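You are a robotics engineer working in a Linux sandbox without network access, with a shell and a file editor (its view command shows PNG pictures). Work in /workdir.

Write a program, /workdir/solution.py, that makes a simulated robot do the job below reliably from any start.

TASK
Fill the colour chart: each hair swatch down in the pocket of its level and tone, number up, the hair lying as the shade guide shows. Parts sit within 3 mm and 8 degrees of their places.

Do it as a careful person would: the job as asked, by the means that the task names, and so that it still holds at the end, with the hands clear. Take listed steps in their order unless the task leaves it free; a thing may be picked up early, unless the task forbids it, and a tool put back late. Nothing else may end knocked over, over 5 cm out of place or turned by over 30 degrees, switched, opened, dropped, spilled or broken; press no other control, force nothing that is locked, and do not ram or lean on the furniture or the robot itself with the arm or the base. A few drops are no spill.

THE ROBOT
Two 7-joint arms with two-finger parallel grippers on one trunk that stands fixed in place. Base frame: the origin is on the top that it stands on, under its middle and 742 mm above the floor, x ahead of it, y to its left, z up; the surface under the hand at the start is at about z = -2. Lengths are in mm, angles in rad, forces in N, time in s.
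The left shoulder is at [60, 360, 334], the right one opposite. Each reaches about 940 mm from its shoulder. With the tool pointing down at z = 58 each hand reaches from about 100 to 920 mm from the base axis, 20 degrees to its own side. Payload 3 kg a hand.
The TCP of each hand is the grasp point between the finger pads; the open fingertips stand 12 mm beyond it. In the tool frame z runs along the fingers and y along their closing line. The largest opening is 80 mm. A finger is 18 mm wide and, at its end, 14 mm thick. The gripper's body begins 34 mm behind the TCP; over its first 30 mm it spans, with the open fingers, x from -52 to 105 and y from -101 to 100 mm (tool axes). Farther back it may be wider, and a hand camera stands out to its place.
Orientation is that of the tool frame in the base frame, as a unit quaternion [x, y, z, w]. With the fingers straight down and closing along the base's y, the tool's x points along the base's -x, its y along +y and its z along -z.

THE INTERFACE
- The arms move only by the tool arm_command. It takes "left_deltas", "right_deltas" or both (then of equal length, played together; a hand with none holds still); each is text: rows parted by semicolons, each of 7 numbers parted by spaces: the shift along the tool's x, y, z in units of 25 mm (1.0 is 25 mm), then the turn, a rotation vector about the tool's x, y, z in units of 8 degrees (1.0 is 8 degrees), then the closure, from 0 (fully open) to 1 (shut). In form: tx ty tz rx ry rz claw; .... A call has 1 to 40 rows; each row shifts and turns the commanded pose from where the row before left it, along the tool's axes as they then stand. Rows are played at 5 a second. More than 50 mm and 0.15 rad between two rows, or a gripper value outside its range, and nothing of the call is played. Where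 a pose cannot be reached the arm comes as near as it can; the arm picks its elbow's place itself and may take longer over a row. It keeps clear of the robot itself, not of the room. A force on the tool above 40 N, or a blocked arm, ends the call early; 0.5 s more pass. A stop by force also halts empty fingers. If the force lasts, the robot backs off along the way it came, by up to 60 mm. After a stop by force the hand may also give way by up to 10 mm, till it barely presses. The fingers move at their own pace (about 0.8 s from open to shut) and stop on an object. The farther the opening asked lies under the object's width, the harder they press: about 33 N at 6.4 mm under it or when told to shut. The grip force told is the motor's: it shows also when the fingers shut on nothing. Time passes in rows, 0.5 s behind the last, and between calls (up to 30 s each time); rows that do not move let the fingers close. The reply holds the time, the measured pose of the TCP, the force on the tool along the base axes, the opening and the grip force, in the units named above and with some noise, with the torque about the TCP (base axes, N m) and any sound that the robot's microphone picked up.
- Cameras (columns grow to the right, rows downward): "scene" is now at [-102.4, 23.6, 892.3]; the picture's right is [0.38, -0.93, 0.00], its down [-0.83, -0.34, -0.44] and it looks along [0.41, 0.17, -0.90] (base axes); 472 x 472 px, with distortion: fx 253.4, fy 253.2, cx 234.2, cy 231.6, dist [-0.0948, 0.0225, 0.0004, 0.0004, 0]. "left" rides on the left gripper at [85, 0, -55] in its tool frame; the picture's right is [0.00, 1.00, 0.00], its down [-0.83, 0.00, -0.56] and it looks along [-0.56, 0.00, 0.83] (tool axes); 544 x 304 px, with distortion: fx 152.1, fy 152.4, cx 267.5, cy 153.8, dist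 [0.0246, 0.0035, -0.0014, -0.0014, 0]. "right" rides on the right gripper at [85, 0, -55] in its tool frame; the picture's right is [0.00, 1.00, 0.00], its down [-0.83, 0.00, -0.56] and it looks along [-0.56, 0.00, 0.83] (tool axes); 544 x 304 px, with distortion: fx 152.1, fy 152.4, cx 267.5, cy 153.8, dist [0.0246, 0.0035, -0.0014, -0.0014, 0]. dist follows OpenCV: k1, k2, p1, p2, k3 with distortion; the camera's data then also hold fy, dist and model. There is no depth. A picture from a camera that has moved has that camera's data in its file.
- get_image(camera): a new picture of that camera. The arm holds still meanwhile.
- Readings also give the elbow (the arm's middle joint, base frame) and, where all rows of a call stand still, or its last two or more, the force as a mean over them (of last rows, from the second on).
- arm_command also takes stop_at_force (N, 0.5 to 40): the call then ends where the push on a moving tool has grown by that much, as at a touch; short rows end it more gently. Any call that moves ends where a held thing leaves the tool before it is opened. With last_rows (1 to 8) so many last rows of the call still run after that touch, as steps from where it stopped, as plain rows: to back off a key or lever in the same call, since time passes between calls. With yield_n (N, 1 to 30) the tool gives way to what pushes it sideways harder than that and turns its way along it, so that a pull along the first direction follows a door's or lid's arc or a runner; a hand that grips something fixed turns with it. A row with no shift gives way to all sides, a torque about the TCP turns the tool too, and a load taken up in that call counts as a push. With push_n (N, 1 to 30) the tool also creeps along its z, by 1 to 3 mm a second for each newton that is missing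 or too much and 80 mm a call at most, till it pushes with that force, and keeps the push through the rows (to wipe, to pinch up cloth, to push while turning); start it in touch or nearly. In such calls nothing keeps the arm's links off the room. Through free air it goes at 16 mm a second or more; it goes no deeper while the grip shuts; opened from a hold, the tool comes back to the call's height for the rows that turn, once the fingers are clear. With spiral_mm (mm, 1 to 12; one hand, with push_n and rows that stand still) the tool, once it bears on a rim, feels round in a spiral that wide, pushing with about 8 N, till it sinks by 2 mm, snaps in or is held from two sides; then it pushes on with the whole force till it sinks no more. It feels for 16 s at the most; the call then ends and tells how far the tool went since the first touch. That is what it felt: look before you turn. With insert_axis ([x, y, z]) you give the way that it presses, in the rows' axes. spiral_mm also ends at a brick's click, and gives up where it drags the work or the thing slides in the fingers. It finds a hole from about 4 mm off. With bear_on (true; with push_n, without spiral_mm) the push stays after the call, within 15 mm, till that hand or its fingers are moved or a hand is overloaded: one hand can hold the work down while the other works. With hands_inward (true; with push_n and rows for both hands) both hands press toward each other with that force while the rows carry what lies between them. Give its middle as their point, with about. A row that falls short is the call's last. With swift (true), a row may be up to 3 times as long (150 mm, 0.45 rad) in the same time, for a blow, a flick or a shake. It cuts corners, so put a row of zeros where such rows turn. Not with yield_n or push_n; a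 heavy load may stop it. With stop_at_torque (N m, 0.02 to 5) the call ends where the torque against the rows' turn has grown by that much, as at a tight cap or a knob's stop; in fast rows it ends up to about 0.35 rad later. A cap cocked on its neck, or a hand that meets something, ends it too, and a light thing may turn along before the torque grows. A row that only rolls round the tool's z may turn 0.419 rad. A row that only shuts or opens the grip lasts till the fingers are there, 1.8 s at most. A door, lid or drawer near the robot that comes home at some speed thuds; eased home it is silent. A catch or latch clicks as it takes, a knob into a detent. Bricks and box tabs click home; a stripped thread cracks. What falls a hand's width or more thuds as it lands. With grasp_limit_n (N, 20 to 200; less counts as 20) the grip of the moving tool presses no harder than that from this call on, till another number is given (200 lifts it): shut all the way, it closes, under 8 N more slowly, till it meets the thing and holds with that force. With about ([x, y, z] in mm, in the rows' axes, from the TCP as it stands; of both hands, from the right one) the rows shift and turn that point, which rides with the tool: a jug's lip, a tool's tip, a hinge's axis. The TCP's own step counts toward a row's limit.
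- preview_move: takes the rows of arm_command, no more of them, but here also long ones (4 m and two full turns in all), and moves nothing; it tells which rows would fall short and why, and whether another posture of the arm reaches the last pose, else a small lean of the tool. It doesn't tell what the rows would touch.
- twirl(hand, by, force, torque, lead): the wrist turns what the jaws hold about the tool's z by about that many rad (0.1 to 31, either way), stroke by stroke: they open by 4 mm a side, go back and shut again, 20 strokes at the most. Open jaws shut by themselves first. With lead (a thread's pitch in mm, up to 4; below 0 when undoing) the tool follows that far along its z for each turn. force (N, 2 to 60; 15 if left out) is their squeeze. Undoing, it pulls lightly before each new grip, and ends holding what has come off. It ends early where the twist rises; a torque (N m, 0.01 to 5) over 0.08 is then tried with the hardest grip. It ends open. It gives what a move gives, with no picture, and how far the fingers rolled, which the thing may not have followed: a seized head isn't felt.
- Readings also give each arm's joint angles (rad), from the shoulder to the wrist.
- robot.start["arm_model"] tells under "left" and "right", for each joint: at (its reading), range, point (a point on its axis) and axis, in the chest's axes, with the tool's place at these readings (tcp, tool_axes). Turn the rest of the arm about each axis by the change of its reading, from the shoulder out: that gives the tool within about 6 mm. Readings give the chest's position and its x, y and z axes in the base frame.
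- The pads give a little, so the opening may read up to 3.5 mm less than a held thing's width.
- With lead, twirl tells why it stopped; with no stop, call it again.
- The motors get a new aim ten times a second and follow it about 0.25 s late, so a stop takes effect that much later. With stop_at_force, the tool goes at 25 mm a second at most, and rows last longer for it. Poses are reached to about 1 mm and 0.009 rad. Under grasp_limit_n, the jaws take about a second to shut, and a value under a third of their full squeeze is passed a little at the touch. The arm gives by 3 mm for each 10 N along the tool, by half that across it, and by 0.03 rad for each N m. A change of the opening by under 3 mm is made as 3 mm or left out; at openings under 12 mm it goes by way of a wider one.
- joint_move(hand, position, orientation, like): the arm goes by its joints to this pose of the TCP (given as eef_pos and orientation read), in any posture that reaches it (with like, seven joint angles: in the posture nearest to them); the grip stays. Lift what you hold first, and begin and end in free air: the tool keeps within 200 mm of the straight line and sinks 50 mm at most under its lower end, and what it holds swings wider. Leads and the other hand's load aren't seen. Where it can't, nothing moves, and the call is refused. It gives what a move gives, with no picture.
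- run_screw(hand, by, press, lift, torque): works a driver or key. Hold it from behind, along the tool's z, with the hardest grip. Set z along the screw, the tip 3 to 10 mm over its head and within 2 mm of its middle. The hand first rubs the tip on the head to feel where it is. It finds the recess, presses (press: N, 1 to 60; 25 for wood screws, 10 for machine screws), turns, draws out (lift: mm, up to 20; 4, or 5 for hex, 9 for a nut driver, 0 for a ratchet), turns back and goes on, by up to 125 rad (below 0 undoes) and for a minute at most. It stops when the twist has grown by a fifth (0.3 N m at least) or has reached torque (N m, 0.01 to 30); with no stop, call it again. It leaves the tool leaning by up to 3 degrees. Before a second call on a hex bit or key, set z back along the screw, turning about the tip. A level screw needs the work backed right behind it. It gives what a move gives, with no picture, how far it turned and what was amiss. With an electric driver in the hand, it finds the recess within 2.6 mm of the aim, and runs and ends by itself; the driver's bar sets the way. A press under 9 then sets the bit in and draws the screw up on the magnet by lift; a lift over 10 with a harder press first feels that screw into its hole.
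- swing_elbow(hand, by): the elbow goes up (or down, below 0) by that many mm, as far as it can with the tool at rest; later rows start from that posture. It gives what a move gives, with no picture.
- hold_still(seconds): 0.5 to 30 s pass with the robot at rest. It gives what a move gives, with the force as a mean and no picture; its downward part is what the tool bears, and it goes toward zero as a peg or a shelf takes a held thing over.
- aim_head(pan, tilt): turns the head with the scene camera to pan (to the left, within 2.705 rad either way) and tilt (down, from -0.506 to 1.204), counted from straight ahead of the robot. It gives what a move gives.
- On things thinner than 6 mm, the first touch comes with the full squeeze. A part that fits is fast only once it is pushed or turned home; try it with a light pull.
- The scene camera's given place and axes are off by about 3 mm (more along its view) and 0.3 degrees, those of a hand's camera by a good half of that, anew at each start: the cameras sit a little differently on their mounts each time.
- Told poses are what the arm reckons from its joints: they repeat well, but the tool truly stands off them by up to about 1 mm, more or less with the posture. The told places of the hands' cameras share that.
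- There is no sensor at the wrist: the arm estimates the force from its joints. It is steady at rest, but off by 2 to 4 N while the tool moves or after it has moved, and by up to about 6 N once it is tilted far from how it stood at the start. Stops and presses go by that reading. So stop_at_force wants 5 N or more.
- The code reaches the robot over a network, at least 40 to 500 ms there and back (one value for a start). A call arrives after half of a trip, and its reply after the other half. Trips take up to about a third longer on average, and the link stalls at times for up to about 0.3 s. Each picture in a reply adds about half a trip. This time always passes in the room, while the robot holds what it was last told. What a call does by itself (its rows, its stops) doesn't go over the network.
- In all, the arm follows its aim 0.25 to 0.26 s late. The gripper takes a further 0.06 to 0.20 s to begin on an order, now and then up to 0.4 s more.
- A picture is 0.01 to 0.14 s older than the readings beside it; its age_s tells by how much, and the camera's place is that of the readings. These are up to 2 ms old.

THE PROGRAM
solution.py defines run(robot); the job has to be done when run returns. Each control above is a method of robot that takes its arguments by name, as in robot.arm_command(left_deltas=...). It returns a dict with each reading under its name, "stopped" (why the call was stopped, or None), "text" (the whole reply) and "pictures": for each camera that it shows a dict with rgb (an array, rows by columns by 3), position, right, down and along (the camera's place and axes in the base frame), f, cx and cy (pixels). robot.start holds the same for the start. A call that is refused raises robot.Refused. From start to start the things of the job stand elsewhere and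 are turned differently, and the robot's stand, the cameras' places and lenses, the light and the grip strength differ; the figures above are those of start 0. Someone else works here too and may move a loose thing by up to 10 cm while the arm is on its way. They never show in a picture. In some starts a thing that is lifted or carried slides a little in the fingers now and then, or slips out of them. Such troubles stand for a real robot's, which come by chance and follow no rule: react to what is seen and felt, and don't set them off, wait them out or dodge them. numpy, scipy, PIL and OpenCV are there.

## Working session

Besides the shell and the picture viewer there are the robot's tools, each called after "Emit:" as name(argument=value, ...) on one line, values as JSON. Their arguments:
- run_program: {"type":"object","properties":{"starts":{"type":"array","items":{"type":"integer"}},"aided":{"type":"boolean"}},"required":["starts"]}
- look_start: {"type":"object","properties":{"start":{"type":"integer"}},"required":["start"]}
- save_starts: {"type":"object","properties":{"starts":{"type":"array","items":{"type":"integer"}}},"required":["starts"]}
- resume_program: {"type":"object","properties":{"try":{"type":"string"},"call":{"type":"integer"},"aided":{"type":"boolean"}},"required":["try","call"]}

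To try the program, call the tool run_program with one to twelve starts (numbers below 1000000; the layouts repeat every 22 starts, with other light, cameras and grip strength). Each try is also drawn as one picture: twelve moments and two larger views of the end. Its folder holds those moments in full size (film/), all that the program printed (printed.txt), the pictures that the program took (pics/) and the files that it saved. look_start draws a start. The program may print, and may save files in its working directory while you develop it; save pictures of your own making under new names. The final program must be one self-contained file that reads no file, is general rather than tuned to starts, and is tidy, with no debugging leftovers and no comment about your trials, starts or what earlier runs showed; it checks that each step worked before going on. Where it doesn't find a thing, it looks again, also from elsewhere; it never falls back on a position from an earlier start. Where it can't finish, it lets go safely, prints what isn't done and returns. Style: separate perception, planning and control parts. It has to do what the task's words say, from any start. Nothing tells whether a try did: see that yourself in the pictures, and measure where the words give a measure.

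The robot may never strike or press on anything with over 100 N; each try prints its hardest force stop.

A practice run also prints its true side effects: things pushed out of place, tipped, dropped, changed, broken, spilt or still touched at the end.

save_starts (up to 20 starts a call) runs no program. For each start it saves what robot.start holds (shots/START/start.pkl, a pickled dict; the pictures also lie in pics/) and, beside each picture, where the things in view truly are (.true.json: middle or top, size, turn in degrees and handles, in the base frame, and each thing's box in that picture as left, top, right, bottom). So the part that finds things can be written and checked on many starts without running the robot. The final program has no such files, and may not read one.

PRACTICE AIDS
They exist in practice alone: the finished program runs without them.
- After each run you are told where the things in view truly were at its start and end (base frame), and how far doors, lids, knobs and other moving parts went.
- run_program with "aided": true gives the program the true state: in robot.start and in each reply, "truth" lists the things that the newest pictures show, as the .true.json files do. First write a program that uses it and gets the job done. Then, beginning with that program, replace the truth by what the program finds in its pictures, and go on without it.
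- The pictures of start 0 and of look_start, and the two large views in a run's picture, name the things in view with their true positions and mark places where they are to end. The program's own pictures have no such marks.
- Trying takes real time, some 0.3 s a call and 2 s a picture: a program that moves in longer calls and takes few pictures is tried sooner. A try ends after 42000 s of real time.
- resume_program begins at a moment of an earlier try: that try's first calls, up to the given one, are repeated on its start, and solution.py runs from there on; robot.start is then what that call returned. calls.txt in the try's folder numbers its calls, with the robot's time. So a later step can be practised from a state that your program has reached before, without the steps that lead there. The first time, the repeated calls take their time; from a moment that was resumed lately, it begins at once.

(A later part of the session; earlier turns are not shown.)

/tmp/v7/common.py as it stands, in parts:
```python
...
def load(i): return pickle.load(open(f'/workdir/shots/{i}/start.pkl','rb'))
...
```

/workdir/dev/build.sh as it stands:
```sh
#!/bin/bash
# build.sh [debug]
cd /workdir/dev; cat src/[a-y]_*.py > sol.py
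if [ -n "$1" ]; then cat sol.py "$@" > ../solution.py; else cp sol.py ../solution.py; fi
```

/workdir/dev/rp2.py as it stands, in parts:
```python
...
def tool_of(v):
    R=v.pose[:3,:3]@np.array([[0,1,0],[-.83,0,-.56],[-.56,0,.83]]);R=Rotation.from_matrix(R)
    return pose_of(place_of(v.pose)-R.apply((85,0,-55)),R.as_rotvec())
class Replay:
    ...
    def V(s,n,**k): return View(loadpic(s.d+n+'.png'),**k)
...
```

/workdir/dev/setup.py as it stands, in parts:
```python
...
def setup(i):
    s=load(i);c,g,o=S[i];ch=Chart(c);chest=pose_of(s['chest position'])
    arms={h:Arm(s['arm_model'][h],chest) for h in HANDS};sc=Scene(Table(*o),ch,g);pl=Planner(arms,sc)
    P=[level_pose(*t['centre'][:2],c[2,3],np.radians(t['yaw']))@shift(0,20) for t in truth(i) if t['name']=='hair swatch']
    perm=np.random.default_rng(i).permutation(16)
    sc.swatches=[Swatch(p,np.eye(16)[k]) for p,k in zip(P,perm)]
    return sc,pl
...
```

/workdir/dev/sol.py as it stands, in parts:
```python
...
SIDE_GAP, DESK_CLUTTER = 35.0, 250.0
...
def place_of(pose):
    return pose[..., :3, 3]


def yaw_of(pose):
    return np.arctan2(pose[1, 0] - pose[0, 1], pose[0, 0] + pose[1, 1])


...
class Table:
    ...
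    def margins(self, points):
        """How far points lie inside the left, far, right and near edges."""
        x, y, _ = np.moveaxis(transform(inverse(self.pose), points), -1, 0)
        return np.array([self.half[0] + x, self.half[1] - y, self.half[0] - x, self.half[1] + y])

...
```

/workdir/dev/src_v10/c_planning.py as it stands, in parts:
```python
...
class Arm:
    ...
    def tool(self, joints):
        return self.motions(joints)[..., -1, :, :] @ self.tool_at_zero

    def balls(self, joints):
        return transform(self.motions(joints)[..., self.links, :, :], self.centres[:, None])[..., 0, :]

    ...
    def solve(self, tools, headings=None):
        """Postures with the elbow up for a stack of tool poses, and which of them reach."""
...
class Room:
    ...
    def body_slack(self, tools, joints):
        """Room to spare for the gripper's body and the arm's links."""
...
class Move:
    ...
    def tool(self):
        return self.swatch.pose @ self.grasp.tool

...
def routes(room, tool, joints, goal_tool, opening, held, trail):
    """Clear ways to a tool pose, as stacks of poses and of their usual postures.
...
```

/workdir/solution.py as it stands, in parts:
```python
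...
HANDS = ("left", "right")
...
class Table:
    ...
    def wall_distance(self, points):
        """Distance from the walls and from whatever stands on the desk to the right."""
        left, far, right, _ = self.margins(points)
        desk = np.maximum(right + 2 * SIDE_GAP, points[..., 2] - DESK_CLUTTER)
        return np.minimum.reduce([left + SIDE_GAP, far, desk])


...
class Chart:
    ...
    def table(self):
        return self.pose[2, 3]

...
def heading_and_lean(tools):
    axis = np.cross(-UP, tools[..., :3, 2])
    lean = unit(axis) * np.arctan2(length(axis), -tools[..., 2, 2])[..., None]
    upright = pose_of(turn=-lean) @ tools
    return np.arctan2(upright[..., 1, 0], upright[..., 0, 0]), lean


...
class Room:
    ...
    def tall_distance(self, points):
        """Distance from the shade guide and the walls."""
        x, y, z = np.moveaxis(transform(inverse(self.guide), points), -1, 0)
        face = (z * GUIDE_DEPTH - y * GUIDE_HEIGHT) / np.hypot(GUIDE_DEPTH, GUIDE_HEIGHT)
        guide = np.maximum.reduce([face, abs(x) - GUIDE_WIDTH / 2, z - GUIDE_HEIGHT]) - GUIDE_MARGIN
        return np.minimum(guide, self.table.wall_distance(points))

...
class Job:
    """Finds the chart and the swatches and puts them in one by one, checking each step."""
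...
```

```bash
cd /workdir/dev; grep -n "class Table" -A42 src/*.py | cut -d- -f3- | cut -c1-150; grep -n "^def find_table" -A36 src/*.py | cut -d- -f3- | cut -c1-150; grep -n "WALL\|TABLE_" src/*.py
```

```text
src/a_geometry.py:181:class Table:
    """The table top's middle and half sizes. Walls stand behind it and to its left."""

    pose: np.ndarray
    half: np.ndarray

    def margins(self, points):
        """How far points lie inside the left, far, right and near edges."""
        x, y, _ = np.moveaxis(transform(inverse(self.pose), points), -1, 0)
        return np.array([self.half[0] + x, self.half[1] - y, self.half[0] - x, self.half[1] + y])

    def edge_distance(self, points):
        return self.margins(points).min(0)

    def wall_distance(self, points):
        """Distance from the walls and from whatever stands on the desk to the right."""
        left, far, right, _ = self.margins(points)
        desk = np.maximum(right + 2 * SIDE_GAP, points[..., 2] - DESK_CLUTTER)
        return np.minimum.reduce([left + SIDE_GAP, far, desk])


@dataclass
class Chart:
    """The chart's pose (origin on the table, under the pockets' middle) and its headings."""

    pose: np.ndarray
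    levels: tuple = LEVELS
    tones: tuple = TONES

    @property
    def table(self):
        return self.pose[2, 3]

    def seat(self, shade):
        """Where a swatch belongs, in the chart's frame."""
        level, tone = shade[:-2], shade[-2:]
        return shift(COLUMN_X[self.levels.index(level)], ROW_Y[self.tones.index(tone)], BOARD_HEIGHT)

    def pocket(self, shade):
        return self.pose @ self.seat(shade)

    def lies_under(self, points):
        local = transform(inverse(self.pose), points) * (1, 1, 0)
src/b_perception.py:565:def find_table(view, chart):
    """The smallest rectangle round all that shows of the table top."""
    points = grid(np.arange(-500, 1300, 10), span(1100, 10), [chart.table]).reshape(180, -1, 3)
    top = (view.sample(table_likeness(view), points) > 0.5) & view.sees(points)
    labels, _ = ndimage.label(ndimage.binary_opening(top, iterations=2))
    points = points[(np.bincount(labels.ravel())[labels] > 150) & (labels > 0)]
    angle = np.radians(cv2.minAreaRect(points[:, :2].astype(np.float32))[2])
    frame = level_pose(0, 0, chart.table, yaw_of(chart.pose) + wrapped(4 * (angle - yaw_of(chart.pose))) / 4)
    local = transform(inverse(frame), points)
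    return Table(frame @ pose_of((local.max(0) + local.min(0)) / 2), np.ptp(local, axis=0)[:2] / 2)


def find_spots(view, table):
    """Middles of the swatch-sized things on the table: those seen whole, and those partly hidden."""
    step = 3.0
    x, y = (span(half - 30, step) for half in table.half)
    points = transform(table.pose, grid(x, y, [10])).reshape(len(x), len(y), 3)
    seen = view.sees(points)
    labels, count = ndimage.label(ndimage.binary_opening(seen & (view.sample(table_likeness(view), points) < 0.6)))
    border = ~ndimage.binary_erosion(seen, iterations=2)
    whole, partial = [], []
    for blob in (labels == label for label in range(1, count + 1)):
        if 200 < blob.sum() * step ** 2 < 8000:
            (partial if border[blob].mean() > 0.2 else whole).append(points[blob].mean(0) - 10 * UP)
    return whole, partial


@dataclass(eq=False)
class Swatch:
    """What is known about one swatch. It has no shade until its number has been read."""

    pose: np.ndarray
    evidence: np.ndarray = 0.0
    sharpness: float = 0.0

    @property
    def shade(self):
```

```bash
cd /workdir/dev; grep -n "SIDE_GAP =\|DESK_CLUTTER =\|SIDE_GAP," src/*.py; sed -n 717,768p src/c_planning.py; cat common.py; cat > w1.py <<'E'
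from rp2 import *
r=Replay('054_start2572',20);pl=r.pl;arm=r.arms['left'];T=r.sc.table
print('table',place_of(T.pose),np.degrees(yaw_of(T.pose)),T.half,'chart yaw',np.degrees(yaw_of(r.ch.pose)))
room=pl.room('left')
def rep(q,tag=''):
    q=np.array(q)[None];b=arm.balls(q)[0];d=T.margins(b)[0]+SIDE_GAP-arm.radii
    print(tag,'tcp',place_of(arm.tool(q[0])).round(),'slack',room.body_slack(arm.tool(q),q).round(1),'wall',d.round()[:11],q[0])
rep([0.407, -0.764, -0.106, 2.545, -0.077, 1.354, 0.457],'contact')
rep(pl.rest_joints['left'],'rest');rep(load(20)['left_joint angles'],'start')
v=r.V('357_left');tool=tool_of(v);q=arm.solve(tool[None])[0][0]
route,post=next(routes(room,tool,q,pl.rests['left'],28,None,collections.deque()))
for p in post[::2]: rep(p)
E
python w1.py
```

```text
src/a_geometry.py:55:SIDE_GAP, DESK_CLUTTER = 35.0, 250.0
src/a_geometry.py:198:        desk = np.maximum(right + 2 * SIDE_GAP, points[..., 2] - DESK_CLUTTER)
src/a_geometry.py:199:        return np.minimum.reduce([left + SIDE_GAP, far, desk])
def tools_at(states):
    """Tool poses from rows of x, y, z, wound heading and the leans about x and y."""
    lean = np.concatenate([states[..., 4:], np.zeros_like(states[..., :1])], -1)
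    return moved(pointing_down(states[..., 3], lean), states[..., :3])


def state_of(arm, tool, joints):
    return np.r_[place_of(tool), arm.wound_heading(tool, joints), heading_and_lean(tool)[1][:2]]


def rows_needed(change):
    return np.hypot(length(change[..., :3]) / ROW_LENGTH, length(change[..., 3:]) / ROW_TURN)


def states_between(start, goal, density=1):
    return np.linspace(start, goal, int(density * rows_needed(goal - start)) + 2)[1:]


def via_states(start, goal, count=40):
    """States that a detour may pass: near its two ends and scattered between them."""
    random = np.random.default_rng(0)
    shares = np.r_[np.zeros((count, 6)), np.ones((count, 6)), random.random((2 * count, 2)).repeat(3, 1)]
    states = start + shares * (goal - start)
    spread = random.uniform(40, 260, (len(states), 1))
    states[:, :3] += spread * random.uniform((-1, -1, -0.5), (1, 1, 1), (len(states), 3))
    states[:, 2] = np.maximum(states[:, 2], min(start[2], goal[2]))
    states[2 * count:, 4:] = 0
    return states


def paths(nodes, clear):
    """Chains of states with clear legs from the first node to the second, the shortest first."""
    costs = rows_needed(nodes[:, None] - nodes) + 1
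    passable = functools.cache(lambda a, b: clear(states_between(nodes[a], nodes[b], 2)).all())
    for _ in range(400):
        distances, towards_goal = dijkstra(costs, indices=1, return_predecessors=True)
        if np.isinf(distances[0]):
            return
        path = [0]
        while path[-1] != 1:
            path.append(towards_goal[path[-1]])
        legs = list(zip(path, path[1:]))
        blocked = next((leg for leg in legs if not passable(*leg)), None)
        if blocked is None:
            yield nodes[path]
            blocked = max(legs, key=lambda leg: costs[leg])
        costs[blocked] = costs[blocked[::-1]] = 0
        for node in set(blocked) - {0, 1}:
            costs[node] *= 1.15
            costs[:, node] *= 1.15


import pickle,json,numpy as np,cv2
def load(i): return pickle.load(open(f'/workdir/shots/{i}/start.pkl','rb'))
def truth(i):
    out={}
    for c in ('scene','left','right'):
        for t in json.load(open(f'/workdir/shots/{i}/pics/000_{c}.true.json'))['things']:
            out[(t['name'],)+tuple(t.get('centre',t.get('top',[])))]=t
    return list(out.values())+[dict(name='hair swatch',centre=[x,y,5],yaw=a) for x,y,a in HIDDEN.get(i,[])]
HIDDEN={3: [(225.0, -449.0, 19.0)], 12: [(236.0, 546.0, -171.0), (94.0, 532.0, 9.0)], 14: [(150.0, 454.0, -104.0)], 16: [(209.0, 512.0, 169.0)], 18: [(167.0, 513.0, -162.0)]}
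def project(p,P):
    P=np.asarray(P,float)-np.asarray(p['position'])
    z=P@np.asarray(p['along']); x=P@np.asarray(p['right'])/z; y=P@np.asarray(p['down'])/z
    k1,k2,p1,p2,k3=p['dist']; r2=x*x+y*y; g=1+k1*r2+k2*r2*r2+k3*r2**3
    u=(x*g+2*p1*x*y+p2*(r2+2*x*x))*p['f']+p['cx']; v=(y*g+p1*(r2+2*y*y)+2*p2*x*y)*p['fy']+p['cy']
    u=np.where(z>0,u,-1e4)
    return np.stack([u,v],-1)
def topview(p,x0,x1,y0,y1,z,s):
    # picture up = +x, picture left = +y
    X,Y=np.meshgrid(np.arange(x1,x0,-s),np.arange(y1,y0,-s),indexing='ij')
    uv=project(p,np.stack([X,Y,np.full_like(X,z)],-1).astype(float)).astype(np.float32)
    return cv2.remap(p['rgb'],uv[...,0],uv[...,1],cv2.INTER_CUBIC)
def loadpic(path):
    p=json.load(open(path[:-4]+'.json')); p['rgb']=cv2.imread(path)[:,:,::-1].copy()
    for k in ('position','right','down','along','dist'): p[k]=np.array(p[k],float)
    return p
table [384.94 -80.4   -1.94] -80.41705513000488 [656.74 444.81] chart yaw -79.90123530759416
contact tcp [372. 274. 412.] slack [-8.4] wall [202. 144.  85. 108.  78.  49.  98.   2.  81. 110. 138.] [ 0.41 -0.76 -0.11  2.54 -0.08  1.35  0.46]
rest tcp [368. 391. 494.] slack [68.] wall [214. 144.  74. 139. 136. 132. 188.  78. 138. 142. 146.] [-0.1  -0.77 -0.    2.34  0.    1.57 -0.  ]
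start tcp [519.  28. 338.] slack [95.] wall [198. 144.  89. 147. 149. 152. 251. 174. 276. 314. 352.] [ 0.52  0.05  0.11  1.99 -0.01  1.1   0.63]
 tcp [ 311. -191.   58.] slack [74.5] wall [161. 144. 126. 195. 238. 281. 396. 367. 479. 509. 539.] [ 1.15  0.6  -0.    2.   -0.    0.55  1.32]
 tcp [ 318. -135.  100.] slack [95.] wall [165. 144. 122. 179. 209. 238. 351. 317. 430. 460. 489.] [ 1.09  0.4  -0.    2.19 -0.01  0.54  1.26]
 tcp [325. -80. 142.] slack [95.] wall [169. 144. 118. 162. 177. 193. 300. 260. 374. 404. 435.] [ 1.03  0.21 -0.    2.36 -0.01  0.58  1.19]
 tcp [332. -24. 184.] slack [95.] wall [174. 144. 113. 145. 146. 147. 246. 198. 312. 345. 377.] [ 0.95  0.01 -0.    2.49 -0.    0.64  1.11]
 tcp [340.  31. 226.] slack [93.5] wall [180. 144. 108. 129. 116. 104. 191. 135. 249. 284. 318.] [ 0.87 -0.19  0.    2.58 -0.    0.74  1.01]
 tcp [347.  87. 268.] slack [59.2] wall [186. 144. 102. 116.  92.  69. 145.  79. 190. 226. 263.] [ 0.76 -0.38  0.    2.64 -0.    0.87  0.9 ]
 tcp [354. 142. 310.] slack [28.7] wall [192. 144.  95. 108.  79.  49. 115.  39. 143. 180. 217.] [ 0.64 -0.54  0.    2.66 -0.    1.02  0.76]
 tcp [362. 198. 352.] slack [9.6] wall [199. 144.  88. 108.  77.  47. 106.  20. 115. 149. 183.] [ 0.49 -0.67  0.    2.64 -0.    1.17  0.61]
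 tcp [369. 253. 394.] slack [11.9] wall [205. 144.  82. 113.  87.  62. 118.  22. 107. 135. 163.] [ 0.33 -0.75  0.    2.58 -0.    1.31  0.44]
 tcp [376. 309. 436.] slack [30.3] wall [210. 144.  77. 123. 105.  87. 144.  40. 115. 134. 154.] [ 0.16 -0.77 -0.    2.49  0.    1.42  0.26]
 tcp [374. 364. 476.] slack [54.5] wall [213. 144.  75. 133. 125. 116. 173.  64. 130. 139. 148.] [-0.01 -0.77 -0.    2.39  0.    1.52  0.09]
```

```bash
cd /workdir/dev; cat t_plan.py; cat setup.py; cat t_hard.py | head -60
```

```text
from common import load,truth,pickle
from sol import *
import time,sys
np.set_printoptions(suppress=True,precision=2,linewidth=200)
rng=np.random.default_rng(0);S=pickle.load(open('scenes.pkl','rb'));n=collections.Counter()
def desc(g): 
    h,l=heading_and_lean(g.tool);return 'h%d pitch %d'%(round(np.degrees(h)),round(np.degrees(np.arcsin(g.tool[2,0]))))
for i in map(int,sys.argv[1:]):
    s=load(i);c,g,o=S[i];ch=Chart(c);chest=pose_of(s['chest position']);t0=time.time()
    arms={h:Arm(s['arm_model'][h],chest) for h in HANDS};sc=Scene(Table(*o),ch,g);pl=Planner(arms,sc)
    P=[level_pose(*t['centre'][:2],c[2,3],np.radians(t['yaw']))@shift(0,20) for t in truth(i) if t['name']=='hair swatch']
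    perm=np.random.default_rng(i).permutation(16)
    sc.swatches=[Swatch(p,np.eye(16)[k]) for p,k in zip(P,perm)]
    tools={h:pose_of(s[h+'_eef_pos'],Rotation.from_quat(s[h+'_orientation']).as_rotvec()) for h in HANDS};J={h:np.array(s[h+'_joint angles']) for h in HANDS};rows=[0]
    def go(h,goal,op,sw=None,held=None):
        t=time.time();r=next(routes(pl.room(h,sw,J[other_hand(h)]),tools[h],J[h],goal,op,held,[]),None)
        if r is None or time.time()-t>2: print('    ROUTE',r is not None,h,place_of(tools[h]),place_of(goal),'%.1fs'%(time.time()-t))
        if r is not None:
            r,q=r;rows[0]+=len(r);n['elbow']+=safe_stretch(pl.room(h,sw,J[other_hand(h)]),J[h],r,q)<len(r)-1
            for a,b in zip(r,r[1:]): assert length(turn_between(a,b))<.149
            if held is not None and r[:,2,3].max()>c[2,3]+90: print('    high carry',r[:,2,3].max().round())
        tools[h]=goal;J[h]=arms[h].solve(goal[None])[0][0]
    for h in HANDS: go(h,pl.rests[h],80)
    for sw in sc.swatches:
        if not pl.outlooks(place_of(sw.pose)+18*UP,65,tools): print('no outlook',place_of(sw.pose))
    act=None
    for k in range(28):
        if not sc.loose():break
        m=pl.next_move(sc.swatches,act);n[m.kind]+=1
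        if m.kind is None: print('   STUCK',[(place_of(w.pose).round(),np.degrees(yaw_of(w.pose)).round()) for w in sc.loose()]);break
        if m.cost>EASY or m.kind!='insert': print('  ',m.kind,m.hand,'%.1f'%m.cost,place_of(m.swatch.pose)[:2].round(),np.degrees(yaw_of(m.swatch.pose)).round(),desc(m.grasp),m.grasp.opening,'y%d z%d'%tuple(m.grasp.tool[1:3,3]),(place_of(m.target)-place_of(m.swatch.pose))[:2].round(),'INTR'*int(pl.room(m.hand).intrusion((m.swatch.pose@m.grasp.tool)[None])[0]>0))
        if act and act!=m.hand: go(act,pl.rests[act],32)
        act=m.hand;go(act,moved(m.swatch.pose@m.grasp.tool,LIFT*UP),32)
        goal=moved(m.target@m.grasp.tool,(LIFT-10*(m.kind=='insert'))*UP)
        if m.kind in('push','drag','tug'): tools[act]=goal;J[act]=arms[act].solve(goal[None])[0][0]
        else: go(act,goal,20,m.swatch,inverse(m.grasp.tool))
        m.swatch.pose=m.target
        for _ in range(20*(m.kind=='push')):
            P=m.target@level_pose(*rng.normal(0,6,2)-(0,10),0,rng.normal(0,.5))@shift(y=10)
            if pl.room(act,m.swatch).ground_slack(P[None])[0]>0: m.swatch.pose=P;break
    print('L',i,'moves',k,'rows',rows,'%.0fs'%(time.time()-t0),flush=True)
print(n)
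from common import load,truth,pickle,loadpic
from sol import *
import time,sys
np.set_printoptions(suppress=True,precision=2,linewidth=200)
S=pickle.load(open('/workdir/dev/scenes.pkl','rb'))
def desc(g): 
    h,l=heading_and_lean(g.tool);return 'h%d pitch %d'%(round(np.degrees(h)),round(np.degrees(np.arcsin(g.tool[2,0]))))
def setup(i):
    s=load(i);c,g,o=S[i];ch=Chart(c);chest=pose_of(s['chest position'])
    arms={h:Arm(s['arm_model'][h],chest) for h in HANDS};sc=Scene(Table(*o),ch,g);pl=Planner(arms,sc)
    P=[level_pose(*t['centre'][:2],c[2,3],np.radians(t['yaw']))@shift(0,20) for t in truth(i) if t['name']=='hair swatch']
    perm=np.random.default_rng(i).permutation(16)
    sc.swatches=[Swatch(p,np.eye(16)[k]) for p,k in zip(P,perm)]
    return sc,pl
def only(sc,x,y):
    sc.swatches=[min(sc.swatches,key=lambda w:length(place_of(w.pose)[:2]-(x,y)))];return sc.swatches[0]
# t_hard.py 'cases' 'seeds' : Monte-Carlo of the hard swatches, with routes, noisy slides and drags that fail unless the block leads
from setup import *
H=[(0,76,-15,123),(0,55,216,-127),(0,26,205,-129.6),(20,81,254,-71),(21,147,263,-69),(14,17,-98,114),(14,169,449,-104),(12,91,552,9),(15,38,-171,124),(15,170,358,112),(18,173,494,-162),(20,189,323,78),(6,198,-321,65),(7,140,244,68),(9,82,191,173),(9,195,320,172)]
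for ci,seed in itertools.product(eval(sys.argv[1]),eval(sys.argv[2])):
    L,x,y,a=H[ci];rng=np.random.default_rng(100*ci+seed);sc,pl=setup(L);k=int(rng.integers(16));j=seed>0;t0=time.time()
    sw=Swatch(level_pose(*((x,y)+j*rng.normal(0,1.2,2)),sc.chart.table,np.radians(a+j*rng.normal(0,1.2))),np.eye(16)[k])
    sc.swatches=[sw]+[Swatch(sc.chart.pocket(s),np.eye(16)[i]) for i,s in enumerate(SHADES) if i!=k]
    tools=dict(pl.rests);J=dict(pl.rest_joints);TR={h:collections.deque(maxlen=TRAIL_LENGTH) for h in HANDS};log=[];act=None
    def go(h,goal,op,held=None):
        room=pl.room(h,None if held is None else sw,J[other_hand(h)]);t=time.time()
        r=next(routes(room,tools[h],J[h],goal,op,held,TR[h]),None)
        if r is None: return False
        if r[0][:,2,3].max()>540 or length(r[0][:,:2,3]-pl.arms[h].shoulder[:2]).min()<90: log.append('over')
        tools[h]=goal;J[h]=r[1][-1];return True
    for n in range(16):
        if not sc.loose(): break
        m=pl.next_move([sw],act)
        if m.kind is None: log.append('STUCK');break
        planned=replace(m,swatch=replace(sw));pl.tried.append(planned);h=m.hand
        log.append('%s%s%d'%(h[0].upper(),m.kind[0],m.cost)+'*'*int(pl.room(h).intrusion(m.tool[None])[0]>0))
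        if act and act!=h and not go(act,pl.rests[act],32): log.append('NOPARK')
        act=h
        if not go(h,pl.above(m),m.grasp.opening): log.append('NOROUTE');pl.failures.append(planned);continue
        goal=moved(m.target@m.grasp.tool,(LIFT-10*(m.kind=='insert'))*UP)
        if m.kind in('insert','relay'):
            if not go(h,goal,20,inverse(m.grasp.tool)): log.append('NOCARRY');pl.failures.append(planned);continue
            sw.pose=m.target;continue
        tools[h]=goal;J[h]=pl.arms[h].solve(goal[None])[0][0]
        if m.kind=='drag' and (unit(m.way)@sw.pose[:3,:3])[1]<.6: log.append('skid');pl.failures.append(planned);continue
        sw.pose=m.target;s=(6,.5) if m.kind=='push' else (2,.15)
        for _ in range(20):
            P=m.target@level_pose(*rng.normal(0,s[0],2)-(0,10),0,rng.normal(0,s[1]))@shift(y=10)
            if pl.room(h,sw).ground_slack(P[None])[0]>0: sw.pose=P;break
        log[-1]+='@%d,%d'%tuple(sw.pose[:2,3])
    else: log.append('LONG')
    print(ci,seed,H[ci],' '.join(log),'%.0fs'%(time.time()-t0),flush=True)
```

```bash
cd /workdir/dev; cat > w2.py <<'E'
from setup import *
for i in range(22):
    sc,pl=setup(i);o=[]
    for h in HANDS:
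        arm=pl.arms[h];room=pl.room(h)
        def c(q): b=arm.balls(np.array(q));return (room.tall_distance(b)-arm.radii)[3:].min()
        o+=[c(pl.rest_joints[h]),c(load(i)[h+'_joint angles'])]
    print(i,'yaw %.0f'%np.degrees(yaw_of(sc.table.pose)),'shoulder-wall %.0f'%(sc.table.margins(pl.arms['left'].shoulder)[0]+SIDE_GAP),np.round(o))
E
python w2.py
cat > elbow.py <<'E'


# ---- measuring wrapper ----
import pickle
EL=[];EJ={}
_init0=Job.__init__
def _init1(s,r): _init0(s,r);EJ['job']=s
Job.__init__=_init1
class _E:
    def __init__(s,r): s.r=r;s.start=r.start;s.Refused=r.Refused
    def __getattr__(s,k):
        f=getattr(s.r,k)
        def g(**a):
            if k not in('arm_command','joint_move'): return f(**a)
            h=a.get('hand') or [x for x in HANDS if x+'_deltas' in a][0];H=EJ['job'].hands[h]
            e=dict(k=k,h=h,aim=H.aim,q=[H.joints],a=a,at=[0]);EL.append(e)
            if k=='arm_command' and len(a)==1 and h=='left':
                rows=a[h+'_deltas'].split(';')
                for i in range(0,len(rows),4):
                    r=f(**{h+'_deltas':';'.join(rows[i:i+4])});e['q'].append(r[h+'_joint angles']);e['at'].append(min(i+4,len(rows)))
                    if r['stopped'] or 'out of reach' in r['text']: break
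            else:
                r=f(**a);e['q'].append(r[h+'_joint angles']);e['at'].append(len(a.get(h+'_deltas','').split(';')))
            e['stopped']=r['stopped'];e['clock']=r['clock']
            if r['stopped'] and ('blocked' in r['stopped'] or ' 40' in r['stopped']): print('STOP',len(EL),r['stopped'][:110],r[h+'_eef_pos'],{x:v for x,v in a.items() if x in('stop_at_force','push_n')})
            return r
        return g
_run_e=run
def run(robot):
    _run_e(_E(robot));j=EJ['job'];sc=j.scene
    pickle.dump((EL,sc.chart.pose,sc.guide,(sc.table.pose,sc.table.half),robot.start['arm_model'],robot.start['chest position']),open('elbow.pkl','wb'))
    for h in HANDS:
        arm=j.arms[h];room=j.planner.room(h);q=np.vstack([e['q'] for e in EL if e['h']==h]);b=arm.balls(q)
        d=(sc.table.wall_distance(b)-arm.radii)[:,3:].min(1);g=(room.tall_distance(b)-arm.radii)[:,3:].min(1)
        print(h,'postures',len(q),'wall min %.0f'%d.min(),'under 20:',(d<20).sum(),'under 35:',(d<35).sum(),'any tall min %.0f'%g.min())
E
./build.sh elbow.py
```

```text
0 yaw -134 shoulder-wall 744 [436. 377.  92. 111.]
1 yaw -100 shoulder-wall 432 [299. 144. 197. 192.]
2 yaw -99 shoulder-wall 411 [282. 196. 222. 146.]
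3 yaw -83 shoulder-wall 277 [158.  90. 336. 324.]
4 yaw -92 shoulder-wall 336 [242. 240. 308. 293.]
5 yaw -95 shoulder-wall 376 [273. 101. 259. 246.]
6 yaw -75 shoulder-wall 185 [ 45. 148. 370. 253.]
7 yaw -98 shoulder-wall 507 [385. 292. 136. 147.]
8 yaw -90 shoulder-wall 305 [206. 230. 308. 238.]
9 yaw -91 shoulder-wall 328 [233.  54. 308. 272.]
10 yaw -95 shoulder-wall 378 [270. 124. 275. 265.]
11 yaw -105 shoulder-wall 370 [213. 180. 281. 240.]
12 yaw -84 shoulder-wall 514 [370. 309. 140. 130.]
13 yaw -77 shoulder-wall 196 [ 61. 152. 365. 328.]
14 yaw -124 shoulder-wall 695 [450. 344.  91. 119.]
15 yaw -91 shoulder-wall 305 [208. 157. 308. 230.]
16 yaw -94 shoulder-wall 450 [349. 183. 188. 185.]
17 yaw -89 shoulder-wall 289 [187.  52. 311. 161.]
18 yaw -89 shoulder-wall 452 [350. 225. 192. 173.]
19 yaw -105 shoulder-wall 501 [343. 304. 148. 152.]
20 yaw -80 shoulder-wall 253 [126. 189. 336. 248.]
21 yaw -78 shoulder-wall 240 [108.  95. 336. 293.]/workdir/dev/w2.py:8: DeprecationWarning: Conversion of an array with ndim > 0 to a scalar is deprecated, and will error in future. Ensure you extract a single element from your array before performing this operation. (Deprecated NumPy 1.25.)
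  print(i,'yaw %.0f'%np.degrees(yaw_of(sc.table.pose)),'shoulder-wall %.0f'%(sc.table.margins(pl.arms['left'].shoulder)[0]+SIDE_GAP),np.round(o))
```

Emit:
run_program(starts=[2558,2565,2573,2572], aided=true)

```text
start 2558: the program ran to its end; ended at 1120 s after 661 calls; force stops 0; side effects: none; picture: runs/058_start2558/film.png
truly, at the start (base frame, mm): hair swatch middle [498.0, -284.0, 3.0], turned -120.0 degrees; hair swatch middle [407.0, -300.0, 3.0], turned 176.0 degrees; hair swatch middle [301.0, 141.0, 3.0], turned -119.0 degrees; hair swatch middle [492.0, -514.0, 3.0], turned 102.0 degrees; hair swatch middle [179.0, 266.0, 3.0], turned 134.0 degrees; hair swatch middle [471.0, -375.0, 3.0], turned -63.0 degrees; hair swatch middle [460.0, -436.0, 3.0], turned 126.0 degrees; hair swatch middle [371.0, 325.0, 3.0], turned -27.0 degrees; hair swatch middle [111.0, -26.0, 3.0], turned -166.0 degrees; hair swatch middle [238.0, 107.0, 3.0], turned 28.0 degrees; hair swatch middle [518.0, 33.0, 3.0], turned -152.0 degrees; hair swatch middle [228.0, 201.0, 3.0], turned 176.0 degrees; hair swatch middle [574.0, -244.0, 3.0], turned -179.0 degrees; hair swatch middle [376.0, 166.0, 3.0], turned -148.0 degrees; hair swatch middle [216.0, -329.0, 3.0], turned 65.0 degrees; hair swatch middle [226.0, 347.0, 3.0], turned -153.0 degrees
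truly, at the end (base frame, mm): hair swatch middle [466.0, -3.0, 13.0], turned -76.0 degrees; hair swatch middle [478.0, -47.0, 13.0], turned -76.0 degrees; hair swatch middle [488.0, -92.0, 13.0], turned -75.0 degrees; hair swatch middle [501.0, -136.0, 13.0], turned -75.0 degrees; hair swatch middle [399.0, -21.0, 13.0], turned -75.0 degrees; hair swatch middle [411.0, -66.0, 13.0], turned -75.0 degrees; hair swatch middle [422.0, -110.0, 13.0], turned -75.0 degrees; hair swatch middle [433.0, -154.0, 13.0], turned -75.0 degrees; hair swatch middle [332.0, -38.0, 13.0], turned -75.0 degrees; hair swatch middle [344.0, -83.0, 13.0], turned -75.0 degrees; hair swatch middle [356.0, -126.0, 13.0], turned -75.0 degrees; hair swatch middle [367.0, -172.0, 13.0], turned -75.0 degrees; hair swatch middle [265.0, -55.0, 13.0], turned -75.0 degrees; hair swatch middle [277.0, -100.0, 13.0], turned -75.0 degrees; hair swatch middle [288.0, -144.0, 13.0], turned -75.0 degrees; hair swatch middle [300.0, -189.0, 13.0], turned -76.0 degrees
All swatches are in their pockets.
left postures 568 wall min -8 under 20: 51 under 35: 76 any tall min -8
right postures 234 wall min 183 under 20: 0 under 35: 0 any tall min 93

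start 2565: the program ran to its end; ended at 873 s after 623 calls; force stops 5, the hardest at 110 N; side effects: none; picture: runs/058_start2565/film.png
truly, at the start (base frame, mm): hair swatch middle [200.0, -316.0, 6.0], turned -119.0 degrees; hair swatch middle [611.0, -324.0, 6.0], turned -122.0 degrees; hair swatch middle [212.0, 129.0, 6.0], turned 44.0 degrees; hair swatch middle [353.0, -358.0, 6.0], turned 167.0 degrees; hair swatch middle [136.0, 110.0, 6.0], turned -76.0 degrees; hair swatch middle [167.0, -205.0, 6.0], turned -146.0 degrees; hair swatch middle [323.0, -285.0, 6.0], turned -132.0 degrees; hair swatch middle [50.0, 209.0, 6.0], turned -73.0 degrees; hair swatch middle [259.0, 68.0, 6.0], turned -79.0 degrees; hair swatch middle [144.0, -118.0, 6.0], turned -56.0 degrees; hair swatch middle [473.0, -289.0, 6.0], turned -162.0 degrees; hair swatch middle [188.0, 224.0, 6.0], turned 90.0 degrees; hair swatch middle [465.0, -410.0, 6.0], turned -55.0 degrees; hair swatch middle [366.0, 184.0, 6.0], turned -87.0 degrees; hair swatch middle [404.0, -273.0, 6.0], turned -146.0 degrees; hair swatch middle [394.0, 302.0, 6.0], turned 43.0 degrees
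truly, at the end (base frame, mm): hair swatch middle [463.0, -7.0, 16.0], turned -77.0 degrees; hair swatch middle [473.0, -52.0, 16.0], turned -77.0 degrees; hair swatch middle [483.0, -98.0, 16.0], turned -78.0 degrees; hair swatch middle [494.0, -142.0, 16.0], turned -77.0 degrees; hair swatch middle [396.0, -23.0, 16.0], turned -77.0 degrees; hair swatch middle [406.0, -68.0, 16.0], turned -77.0 degrees; hair swatch middle [416.0, -113.0, 16.0], turned -77.0 degrees; hair swatch middle [427.0, -157.0, 16.0], turned -77.0 degrees; hair swatch middle [328.0, -39.0, 16.0], turned -77.0 degrees; hair swatch middle [338.0, -83.0, 16.0], turned -77.0 degrees; hair swatch middle [349.0, -128.0, 16.0], turned -77.0 degrees; hair swatch middle [359.0, -172.0, 16.0], turned -78.0 degrees; hair swatch middle [261.0, -53.0, 16.0], turned -78.0 degrees; hair swatch middle [271.0, -99.0, 16.0], turned -77.0 degrees; hair swatch middle [281.0, -144.0, 16.0], turned -77.0 degrees; hair swatch middle [291.0, -188.0, 16.0], turned -77.0 degrees
STOP 125 stopped in row 7 (right hand): the force on the tool passed its limit at 40 N (the readings are from after the [311.9, -183.4, 27.0] {'stop_at_force': 12.0}
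Setback: the swatch has slipped out.
Setback: the swatch has slipped out.
Setback: the fingers missed swatch 10.3.
Setback: the fingers missed swatch 10.3.
STOP 294 stopped in row 1 (left hand): the force on the tool passed its limit at 40 N (the readings are from after the  [61.3, 207.9, 26.9] {}
Setback: the fingers missed swatch 10.3.
STOP 300 stopped in row 1 (left hand): the force on the tool passed its limit at 40 N (the readings are from after the  [57.6, 206.0, 27.0] {}
Setback: the fingers missed swatch 10.3.
All swatches are in their pockets.
left postures 354 wall min -6 under 20: 23 under 35: 43 any tall min -6
right postures 396 wall min 166 under 20: 0 under 35: 0 any tall min 49

start 2573: the program ran to its end; ended at 700 s after 494 calls; force stops 1, the hardest at 40 N; side effects: none; picture: runs/058_start2573/film.png
truly, at the start (base frame, mm): hair swatch middle [230.0, -222.0, 2.0], turned -147.0 degrees; hair swatch middle [342.0, -266.0, 2.0], turned 12.0 degrees; hair swatch middle [264.0, 273.0, 2.0], turned 75.0 degrees; hair swatch middle [436.0, -282.0, 2.0], turned 112.0 degrees; hair swatch middle [362.0, 355.0, 2.0], turned 51.0 degrees; hair swatch middle [322.0, -195.0, 2.0], turned 142.0 degrees; hair swatch middle [457.0, -405.0, 2.0], turned -80.0 degrees; hair swatch middle [345.0, 181.0, 2.0], turned -143.0 degrees; hair swatch middle [221.0, 193.0, 2.0], turned -163.0 degrees; hair swatch middle [517.0, 159.0, 2.0], turned -107.0 degrees; hair swatch middle [534.0, -366.0, 2.0], turned -20.0 degrees; hair swatch middle [128.0, 256.0, 2.0], turned -69.0 degrees; hair swatch middle [365.0, -372.0, 2.0], turned 66.0 degrees; hair swatch middle [385.0, 267.0, 2.0], turned -119.0 degrees; hair swatch middle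 [398.0, -196.0, 2.0], turned -51.0 degrees; hair swatch middle [116.0, 37.0, 2.0], turned -114.0 degrees
truly, at the end (base frame, mm): hair swatch middle [475.0, 46.0, 12.0], turned -79.0 degrees; hair swatch middle [483.0, 1.0, 12.0], turned -79.0 degrees; hair swatch middle [492.0, -43.0, 12.0], turned -80.0 degrees; hair swatch middle [501.0, -89.0, 12.0], turned -79.0 degrees; hair swatch middle [406.0, 33.0, 12.0], turned -79.0 degrees; hair swatch middle [416.0, -12.0, 12.0], turned -79.0 degrees; hair swatch middle [424.0, -58.0, 12.0], turned -79.0 degrees; hair swatch middle [433.0, -102.0, 12.0], turned -79.0 degrees; hair swatch middle [339.0, 20.0, 12.0], turned -79.0 degrees; hair swatch middle [348.0, -25.0, 12.0], turned -79.0 degrees; hair swatch middle [356.0, -71.0, 12.0], turned -79.0 degrees; hair swatch middle [366.0, -115.0, 12.0], turned -79.0 degrees; hair swatch middle [272.0, 7.0, 12.0], turned -79.0 degrees; hair swatch middle [280.0, -39.0, 12.0], turned -79.0 degrees; hair swatch middle [288.0, -83.0, 12.0], turned -80.0 degrees; hair swatch middle [298.0, -129.0, 12.0], turned -79.0 degrees
STOP 180 stopped in row 2 (left hand): the force on the tool passed its limit at 40 N (the readings are from after the  [434.8, -8.8, 20.8] {'push_n': 8.0}
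All swatches are in their pockets.
left postures 263 wall min 18 under 20: 4 under 35: 7 any tall min 18
right postures 326 wall min 210 under 20: 0 under 35: 0 any tall min 106

start 2572: the program ran to its end; ended at 840 s after 549 calls; force stops 0; side effects: none; picture: runs/058_start2572/film.png
truly, at the start (base frame, mm): hair swatch middle [543.0, -55.0, 8.0], turned -143.0 degrees; hair swatch middle [469.0, -275.0, 8.0], turned 66.0 degrees; hair swatch middle [119.0, 206.0, 8.0], turned -71.0 degrees; hair swatch middle [215.0, -272.0, 8.0], turned 110.0 degrees; hair swatch middle [274.0, 102.0, 8.0], turned -20.0 degrees; hair swatch middle [407.0, -417.0, 8.0], turned 83.0 degrees; hair swatch middle [547.0, -501.0, 8.0], turned 163.0 degrees; hair swatch middle [435.0, 164.0, 8.0], turned -175.0 degrees; hair swatch middle [267.0, 279.0, 8.0], turned 78.0 degrees; hair swatch middle [201.0, 205.0, 8.0], turned 127.0 degrees; hair swatch middle [420.0, -342.0, 8.0], turned 97.0 degrees; hair swatch middle [150.0, 31.0, 8.0], turned -63.0 degrees; hair swatch middle [366.0, -484.0, 8.0], turned -81.0 degrees; hair swatch middle [416.0, 288.0, 8.0], turned 118.0 degrees; hair swatch middle [564.0, -262.0, 8.0], turned 107.0 degrees; hair swatch middle [488.0, 97.0, 8.0], turned 81.0 degrees
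truly, at the end (base frame, mm): hair swatch middle [471.0, -22.0, 18.0], turned -80.0 degrees; hair swatch middle [480.0, -66.0, 18.0], turned -80.0 degrees; hair swatch middle [487.0, -112.0, 18.0], turned -80.0 degrees; hair swatch middle [496.0, -157.0, 18.0], turned -81.0 degrees; hair swatch middle [404.0, -33.0, 18.0], turned -80.0 degrees; hair swatch middle [412.0, -78.0, 18.0], turned -80.0 degrees; hair swatch middle [420.0, -124.0, 18.0], turned -80.0 degrees; hair swatch middle [428.0, -170.0, 18.0], turned -80.0 degrees; hair swatch middle [336.0, -45.0, 18.0], turned -80.0 degrees; hair swatch middle [344.0, -90.0, 18.0], turned -80.0 degrees; hair swatch middle [352.0, -136.0, 18.0], turned -80.0 degrees; hair swatch middle [360.0, -181.0, 18.0], turned -80.0 degrees; hair swatch middle [268.0, -57.0, 18.0], turned -80.0 degrees; hair swatch middle [275.0, -103.0, 18.0], turned -80.0 degrees; hair swatch middle [284.0, -148.0, 18.0], turned -80.0 degrees; hair swatch middle [292.0, -194.0, 18.0], turned -80.0 degrees
STOP 187 stopped in row 1 (left hand): the arm was blocked (forearm on something outside); the commanded pose is now th [364.3, 218.5, 366.3] {}
Setback: the arm was stopped on its way.
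All swatches are in their pockets.
left postures 224 wall min 4 under 20: 18 under 35: 25 any tall min 4
right postures 438 wall min 150 under 20: 0 under 35: 0 any tall min 82
```

```bash
cd /workdir/dev; ./build.sh; cat > w3.py <<'E'
from setup import *
EL,c,g,t,am,cp=pickle.load(open('../runs/%s/elbow.pkl'%sys.argv[1],'rb'))
for i,e in enumerate(EL,1):
    if int(sys.argv[2])<=i<=int(sys.argv[3]) or (e['stopped'] and 'passed its limit' in e['stopped'] and 'stop_at_force' not in e['a']):
        a=e['a'];rows=np.array([r.split() for r in a[e['h']+'_deltas'].split(';')],float) if e['k']=='arm_command' else None
        h,l=heading_and_lean(e['aim'])
        print(i,e['h'][0],'%.0f'%e['clock'],place_of(e['aim']).round(1),'h%.0f p%.0f'%(np.degrees(h),np.degrees(np.arcsin(e['aim'][2,0]))),'J' if rows is None else '%dr op%.0f %s'%(len(rows),80*(1-rows[-1,6]),(e['aim'][:3,:3]@rows[:,:3].sum(0)*25).round()),[v for x,v in a.items() if x in('stop_at_force','push_n','grasp_limit_n')],(e['stopped'] or '')[11:85])
E
python w3.py 058_start2565 262 312
```

```text
262 r 638 [ 588.1 -351.9   68.6] h-63 p-12 6r op0 [-44.  39.  27.] [] 
263 r 640 [ 533.2 -321.9   90.3] h-30 p-0 6r op32 [  6. -62. -33.] [] 
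264 r 643 [ 557.9 -382.5   60. ] h1 p20 2r op32 [54.  1.  0.] [] 
265 r 647 [ 611.6 -381.3   60.5] h1 p20 15r op32 [  1.   0. -41.] [8.0] 
266 r 648 [ 612.1 -380.8   19.3] h1 p20 1r op0 [0. 0. 0.] [200] 
267 r 649 [ 612.1 -380.8   19.3] h1 p20 4r op0 [ 0.  0. 42.] [] 
268 r 653 [ 612.1 -380.8   61.3] h1 p20 10r op0 [-91. 340.  -1.] [] 
269 r 656 [492.6 -49.9  60.1] h13 p20 8r op0 [ -1.   2. -24.] [8.0] 
270 r 657 [491.5 -47.5  36.2] h13 p20 1r op0 [-0.  0. -0.] [8.0] 
271 r 659 [491.3 -47.1  36. ] h13 p20 7r op0 [  0.   0. -10.] [12.0] row 7 (right hand): the force on the tool changed by as much as was asked;
272 r 666 [491.7 -47.3  32.8] h13 p20 2r op0 [0. 0. 0.] [8.0] row 2 (right hand): it sank and bears again, or is held from two sides; th
273 r 667 [492.3 -47.6  29.5] h13 p19 1r op28 [0. 0. 0.] [200] 
274 r 668 [492.3 -47.6  29.5] h13 p19 3r op28 [ 0.  0. 32.] [] 
275 r 673 [492.3 -47.6  61.5] h13 p19 J [] 
276 r 677 [492.7 -47.6  62. ] h13 p19 18r op28 [  28. -119.  263.] [] 
277 r 681 [ 426.9 -229.5  290.2] h-92 p-2 16r op28 [  42. -136.  215.] [] 
278 r 682 [ 368.3 -391.6  493.7] h174 p-0 J [] 
279 r 683 [ 368.2 -391.6  493.6] h174 p-0 J [] 
280 l 694 [368.4 391.6 494.2] h-174 p0 28r op32 [ 190. -430. -430.] [] 
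281 l 699 [ 69.2 213.2  68.8] h106 p44 15r op32 [  0.  -0. -43.] [8.0] 
282 l 700 [ 69.3 213.   26.2] h107 p44 1r op0 [0. 0. 0.] [200] row 1 (left hand): the force on the tool passed its limit at 44 N (the rea
283 l 702 [ 70.1 212.5  27. ] h107 p45 1r op32 [0. 0. 0.] [200] 
284 l 703 [ 70.1 212.5  27. ] h107 p45 3r op32 [ 0.  0. 24.] [] 
285 l 704 [ 70.1 212.5  51.5] h107 p45 4r op32 [ 21. -46.   2.] [] 
286 l 710 [ 94.9 169.1  57.1] h120 p34 4r op32 [-33.  40.   8.] [] 
287 l 714 [ 65.3 211.1  67.9] h107 p44 15r op32 [  0.   0. -42.] [8.0] 
288 l 716 [ 65.8 211.4  25.5] h107 p44 1r op0 [0. 0. 0.] [200] row 1 (left hand): the force on the tool passed its limit at 110 N (the re
289 l 716 [ 67.  210.7  26.8] h107 p44 1r op32 [0. 0. 0.] [200] 
290 l 718 [ 67.  210.7  26.8] h107 p44 3r op32 [ 0.  0. 25.] [] 
291 l 719 [ 67.  210.7  51.5] h107 p44 4r op32 [ 21. -45.   3.] [] 
292 l 724 [ 91.5 167.4  57.4] h120 p35 3r op32 [-33.  40.   8.] [] 
293 l 729 [ 61.1 209.3  68.4] h109 p44 15r op32 [ -0.  -1. -43.] [8.0] 
294 l 730 [ 61.  208.7  25.5] h109 p44 1r op0 [0. 0. 0.] [200] row 1 (left hand): the force on the tool passed its limit at 40 N (the rea
295 l 732 [ 61.3 207.9  26.9] h108 p44 1r op32 [0. 0. 0.] [200] 
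296 l 733 [ 61.3 207.9  26.9] h108 p44 3r op32 [ 0.  0. 25.] [] 
297 l 734 [ 61.3 207.9  51.5] h108 p44 3r op32 [ 23. -45.   3.] [] 
298 l 740 [ 86.9 165.1  56.8] h120 p34 3r op32 [-33.  40.   9.] [] 
299 l 744 [ 57.1 206.4  68.6] h108 p44 15r op32 [  0.  -0. -42.] [8.0] 
300 l 745 [ 57.5 206.4  26.7] h108 p44 1r op0 [0. 0. 0.] [200] row 1 (left hand): the force on the tool passed its limit at 40 N (the rea
301 l 746 [ 57.6 206.   27. ] h108 p44 1r op32 [0. 0. 0.] [200] 
302 l 747 [ 57.6 206.   27. ] h108 p44 3r op32 [-0.  0. 24.] [] 
303 l 749 [ 57.6 206.   51.5] h108 p44 3r op32 [ 23. -46.   3.] [] 
304 l 765 [ 83.6 162.3  57.5] h120 p34 31r op32 [550.  60. 391.] [] 
305 r 774 [ 368.1 -391.7  493.8] h174 p-0 37r op80 [ 311.  128. -495.] [] 
306 r 778 [ 44.7 147.6  40.7] h4 p-20 13r op80 [ -7.   8. -24.] [8.0] row 11 (right hand): the force on the tool changed by as much as was asked
307 r 786 [ 38.  155.4  24.5] h3 p-20 39r op80 [ 88. -18.  -0.] [8.0] 
308 r 787 [126.9 140.2  23.9] h4 p-20 4r op80 [ 0.  0. 42.] [] 
309 r 794 [126.9 140.2  65.9] h4 p-20 12r op32 [-33.  65.   9.] [] 
310 r 796 [137.6 218.4  65.4] h-72 p-12 1r op32 [  8. -27.   2.] [] 
311 r 800 [145.7 191.1  67. ] h-72 p-12 15r op32 [  1.   0. -41.] [8.0] 
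312 r 801 [146.8 191.5  25.6] h-73 p-12 1r op0 [0. 0. 0.] [200] 
```

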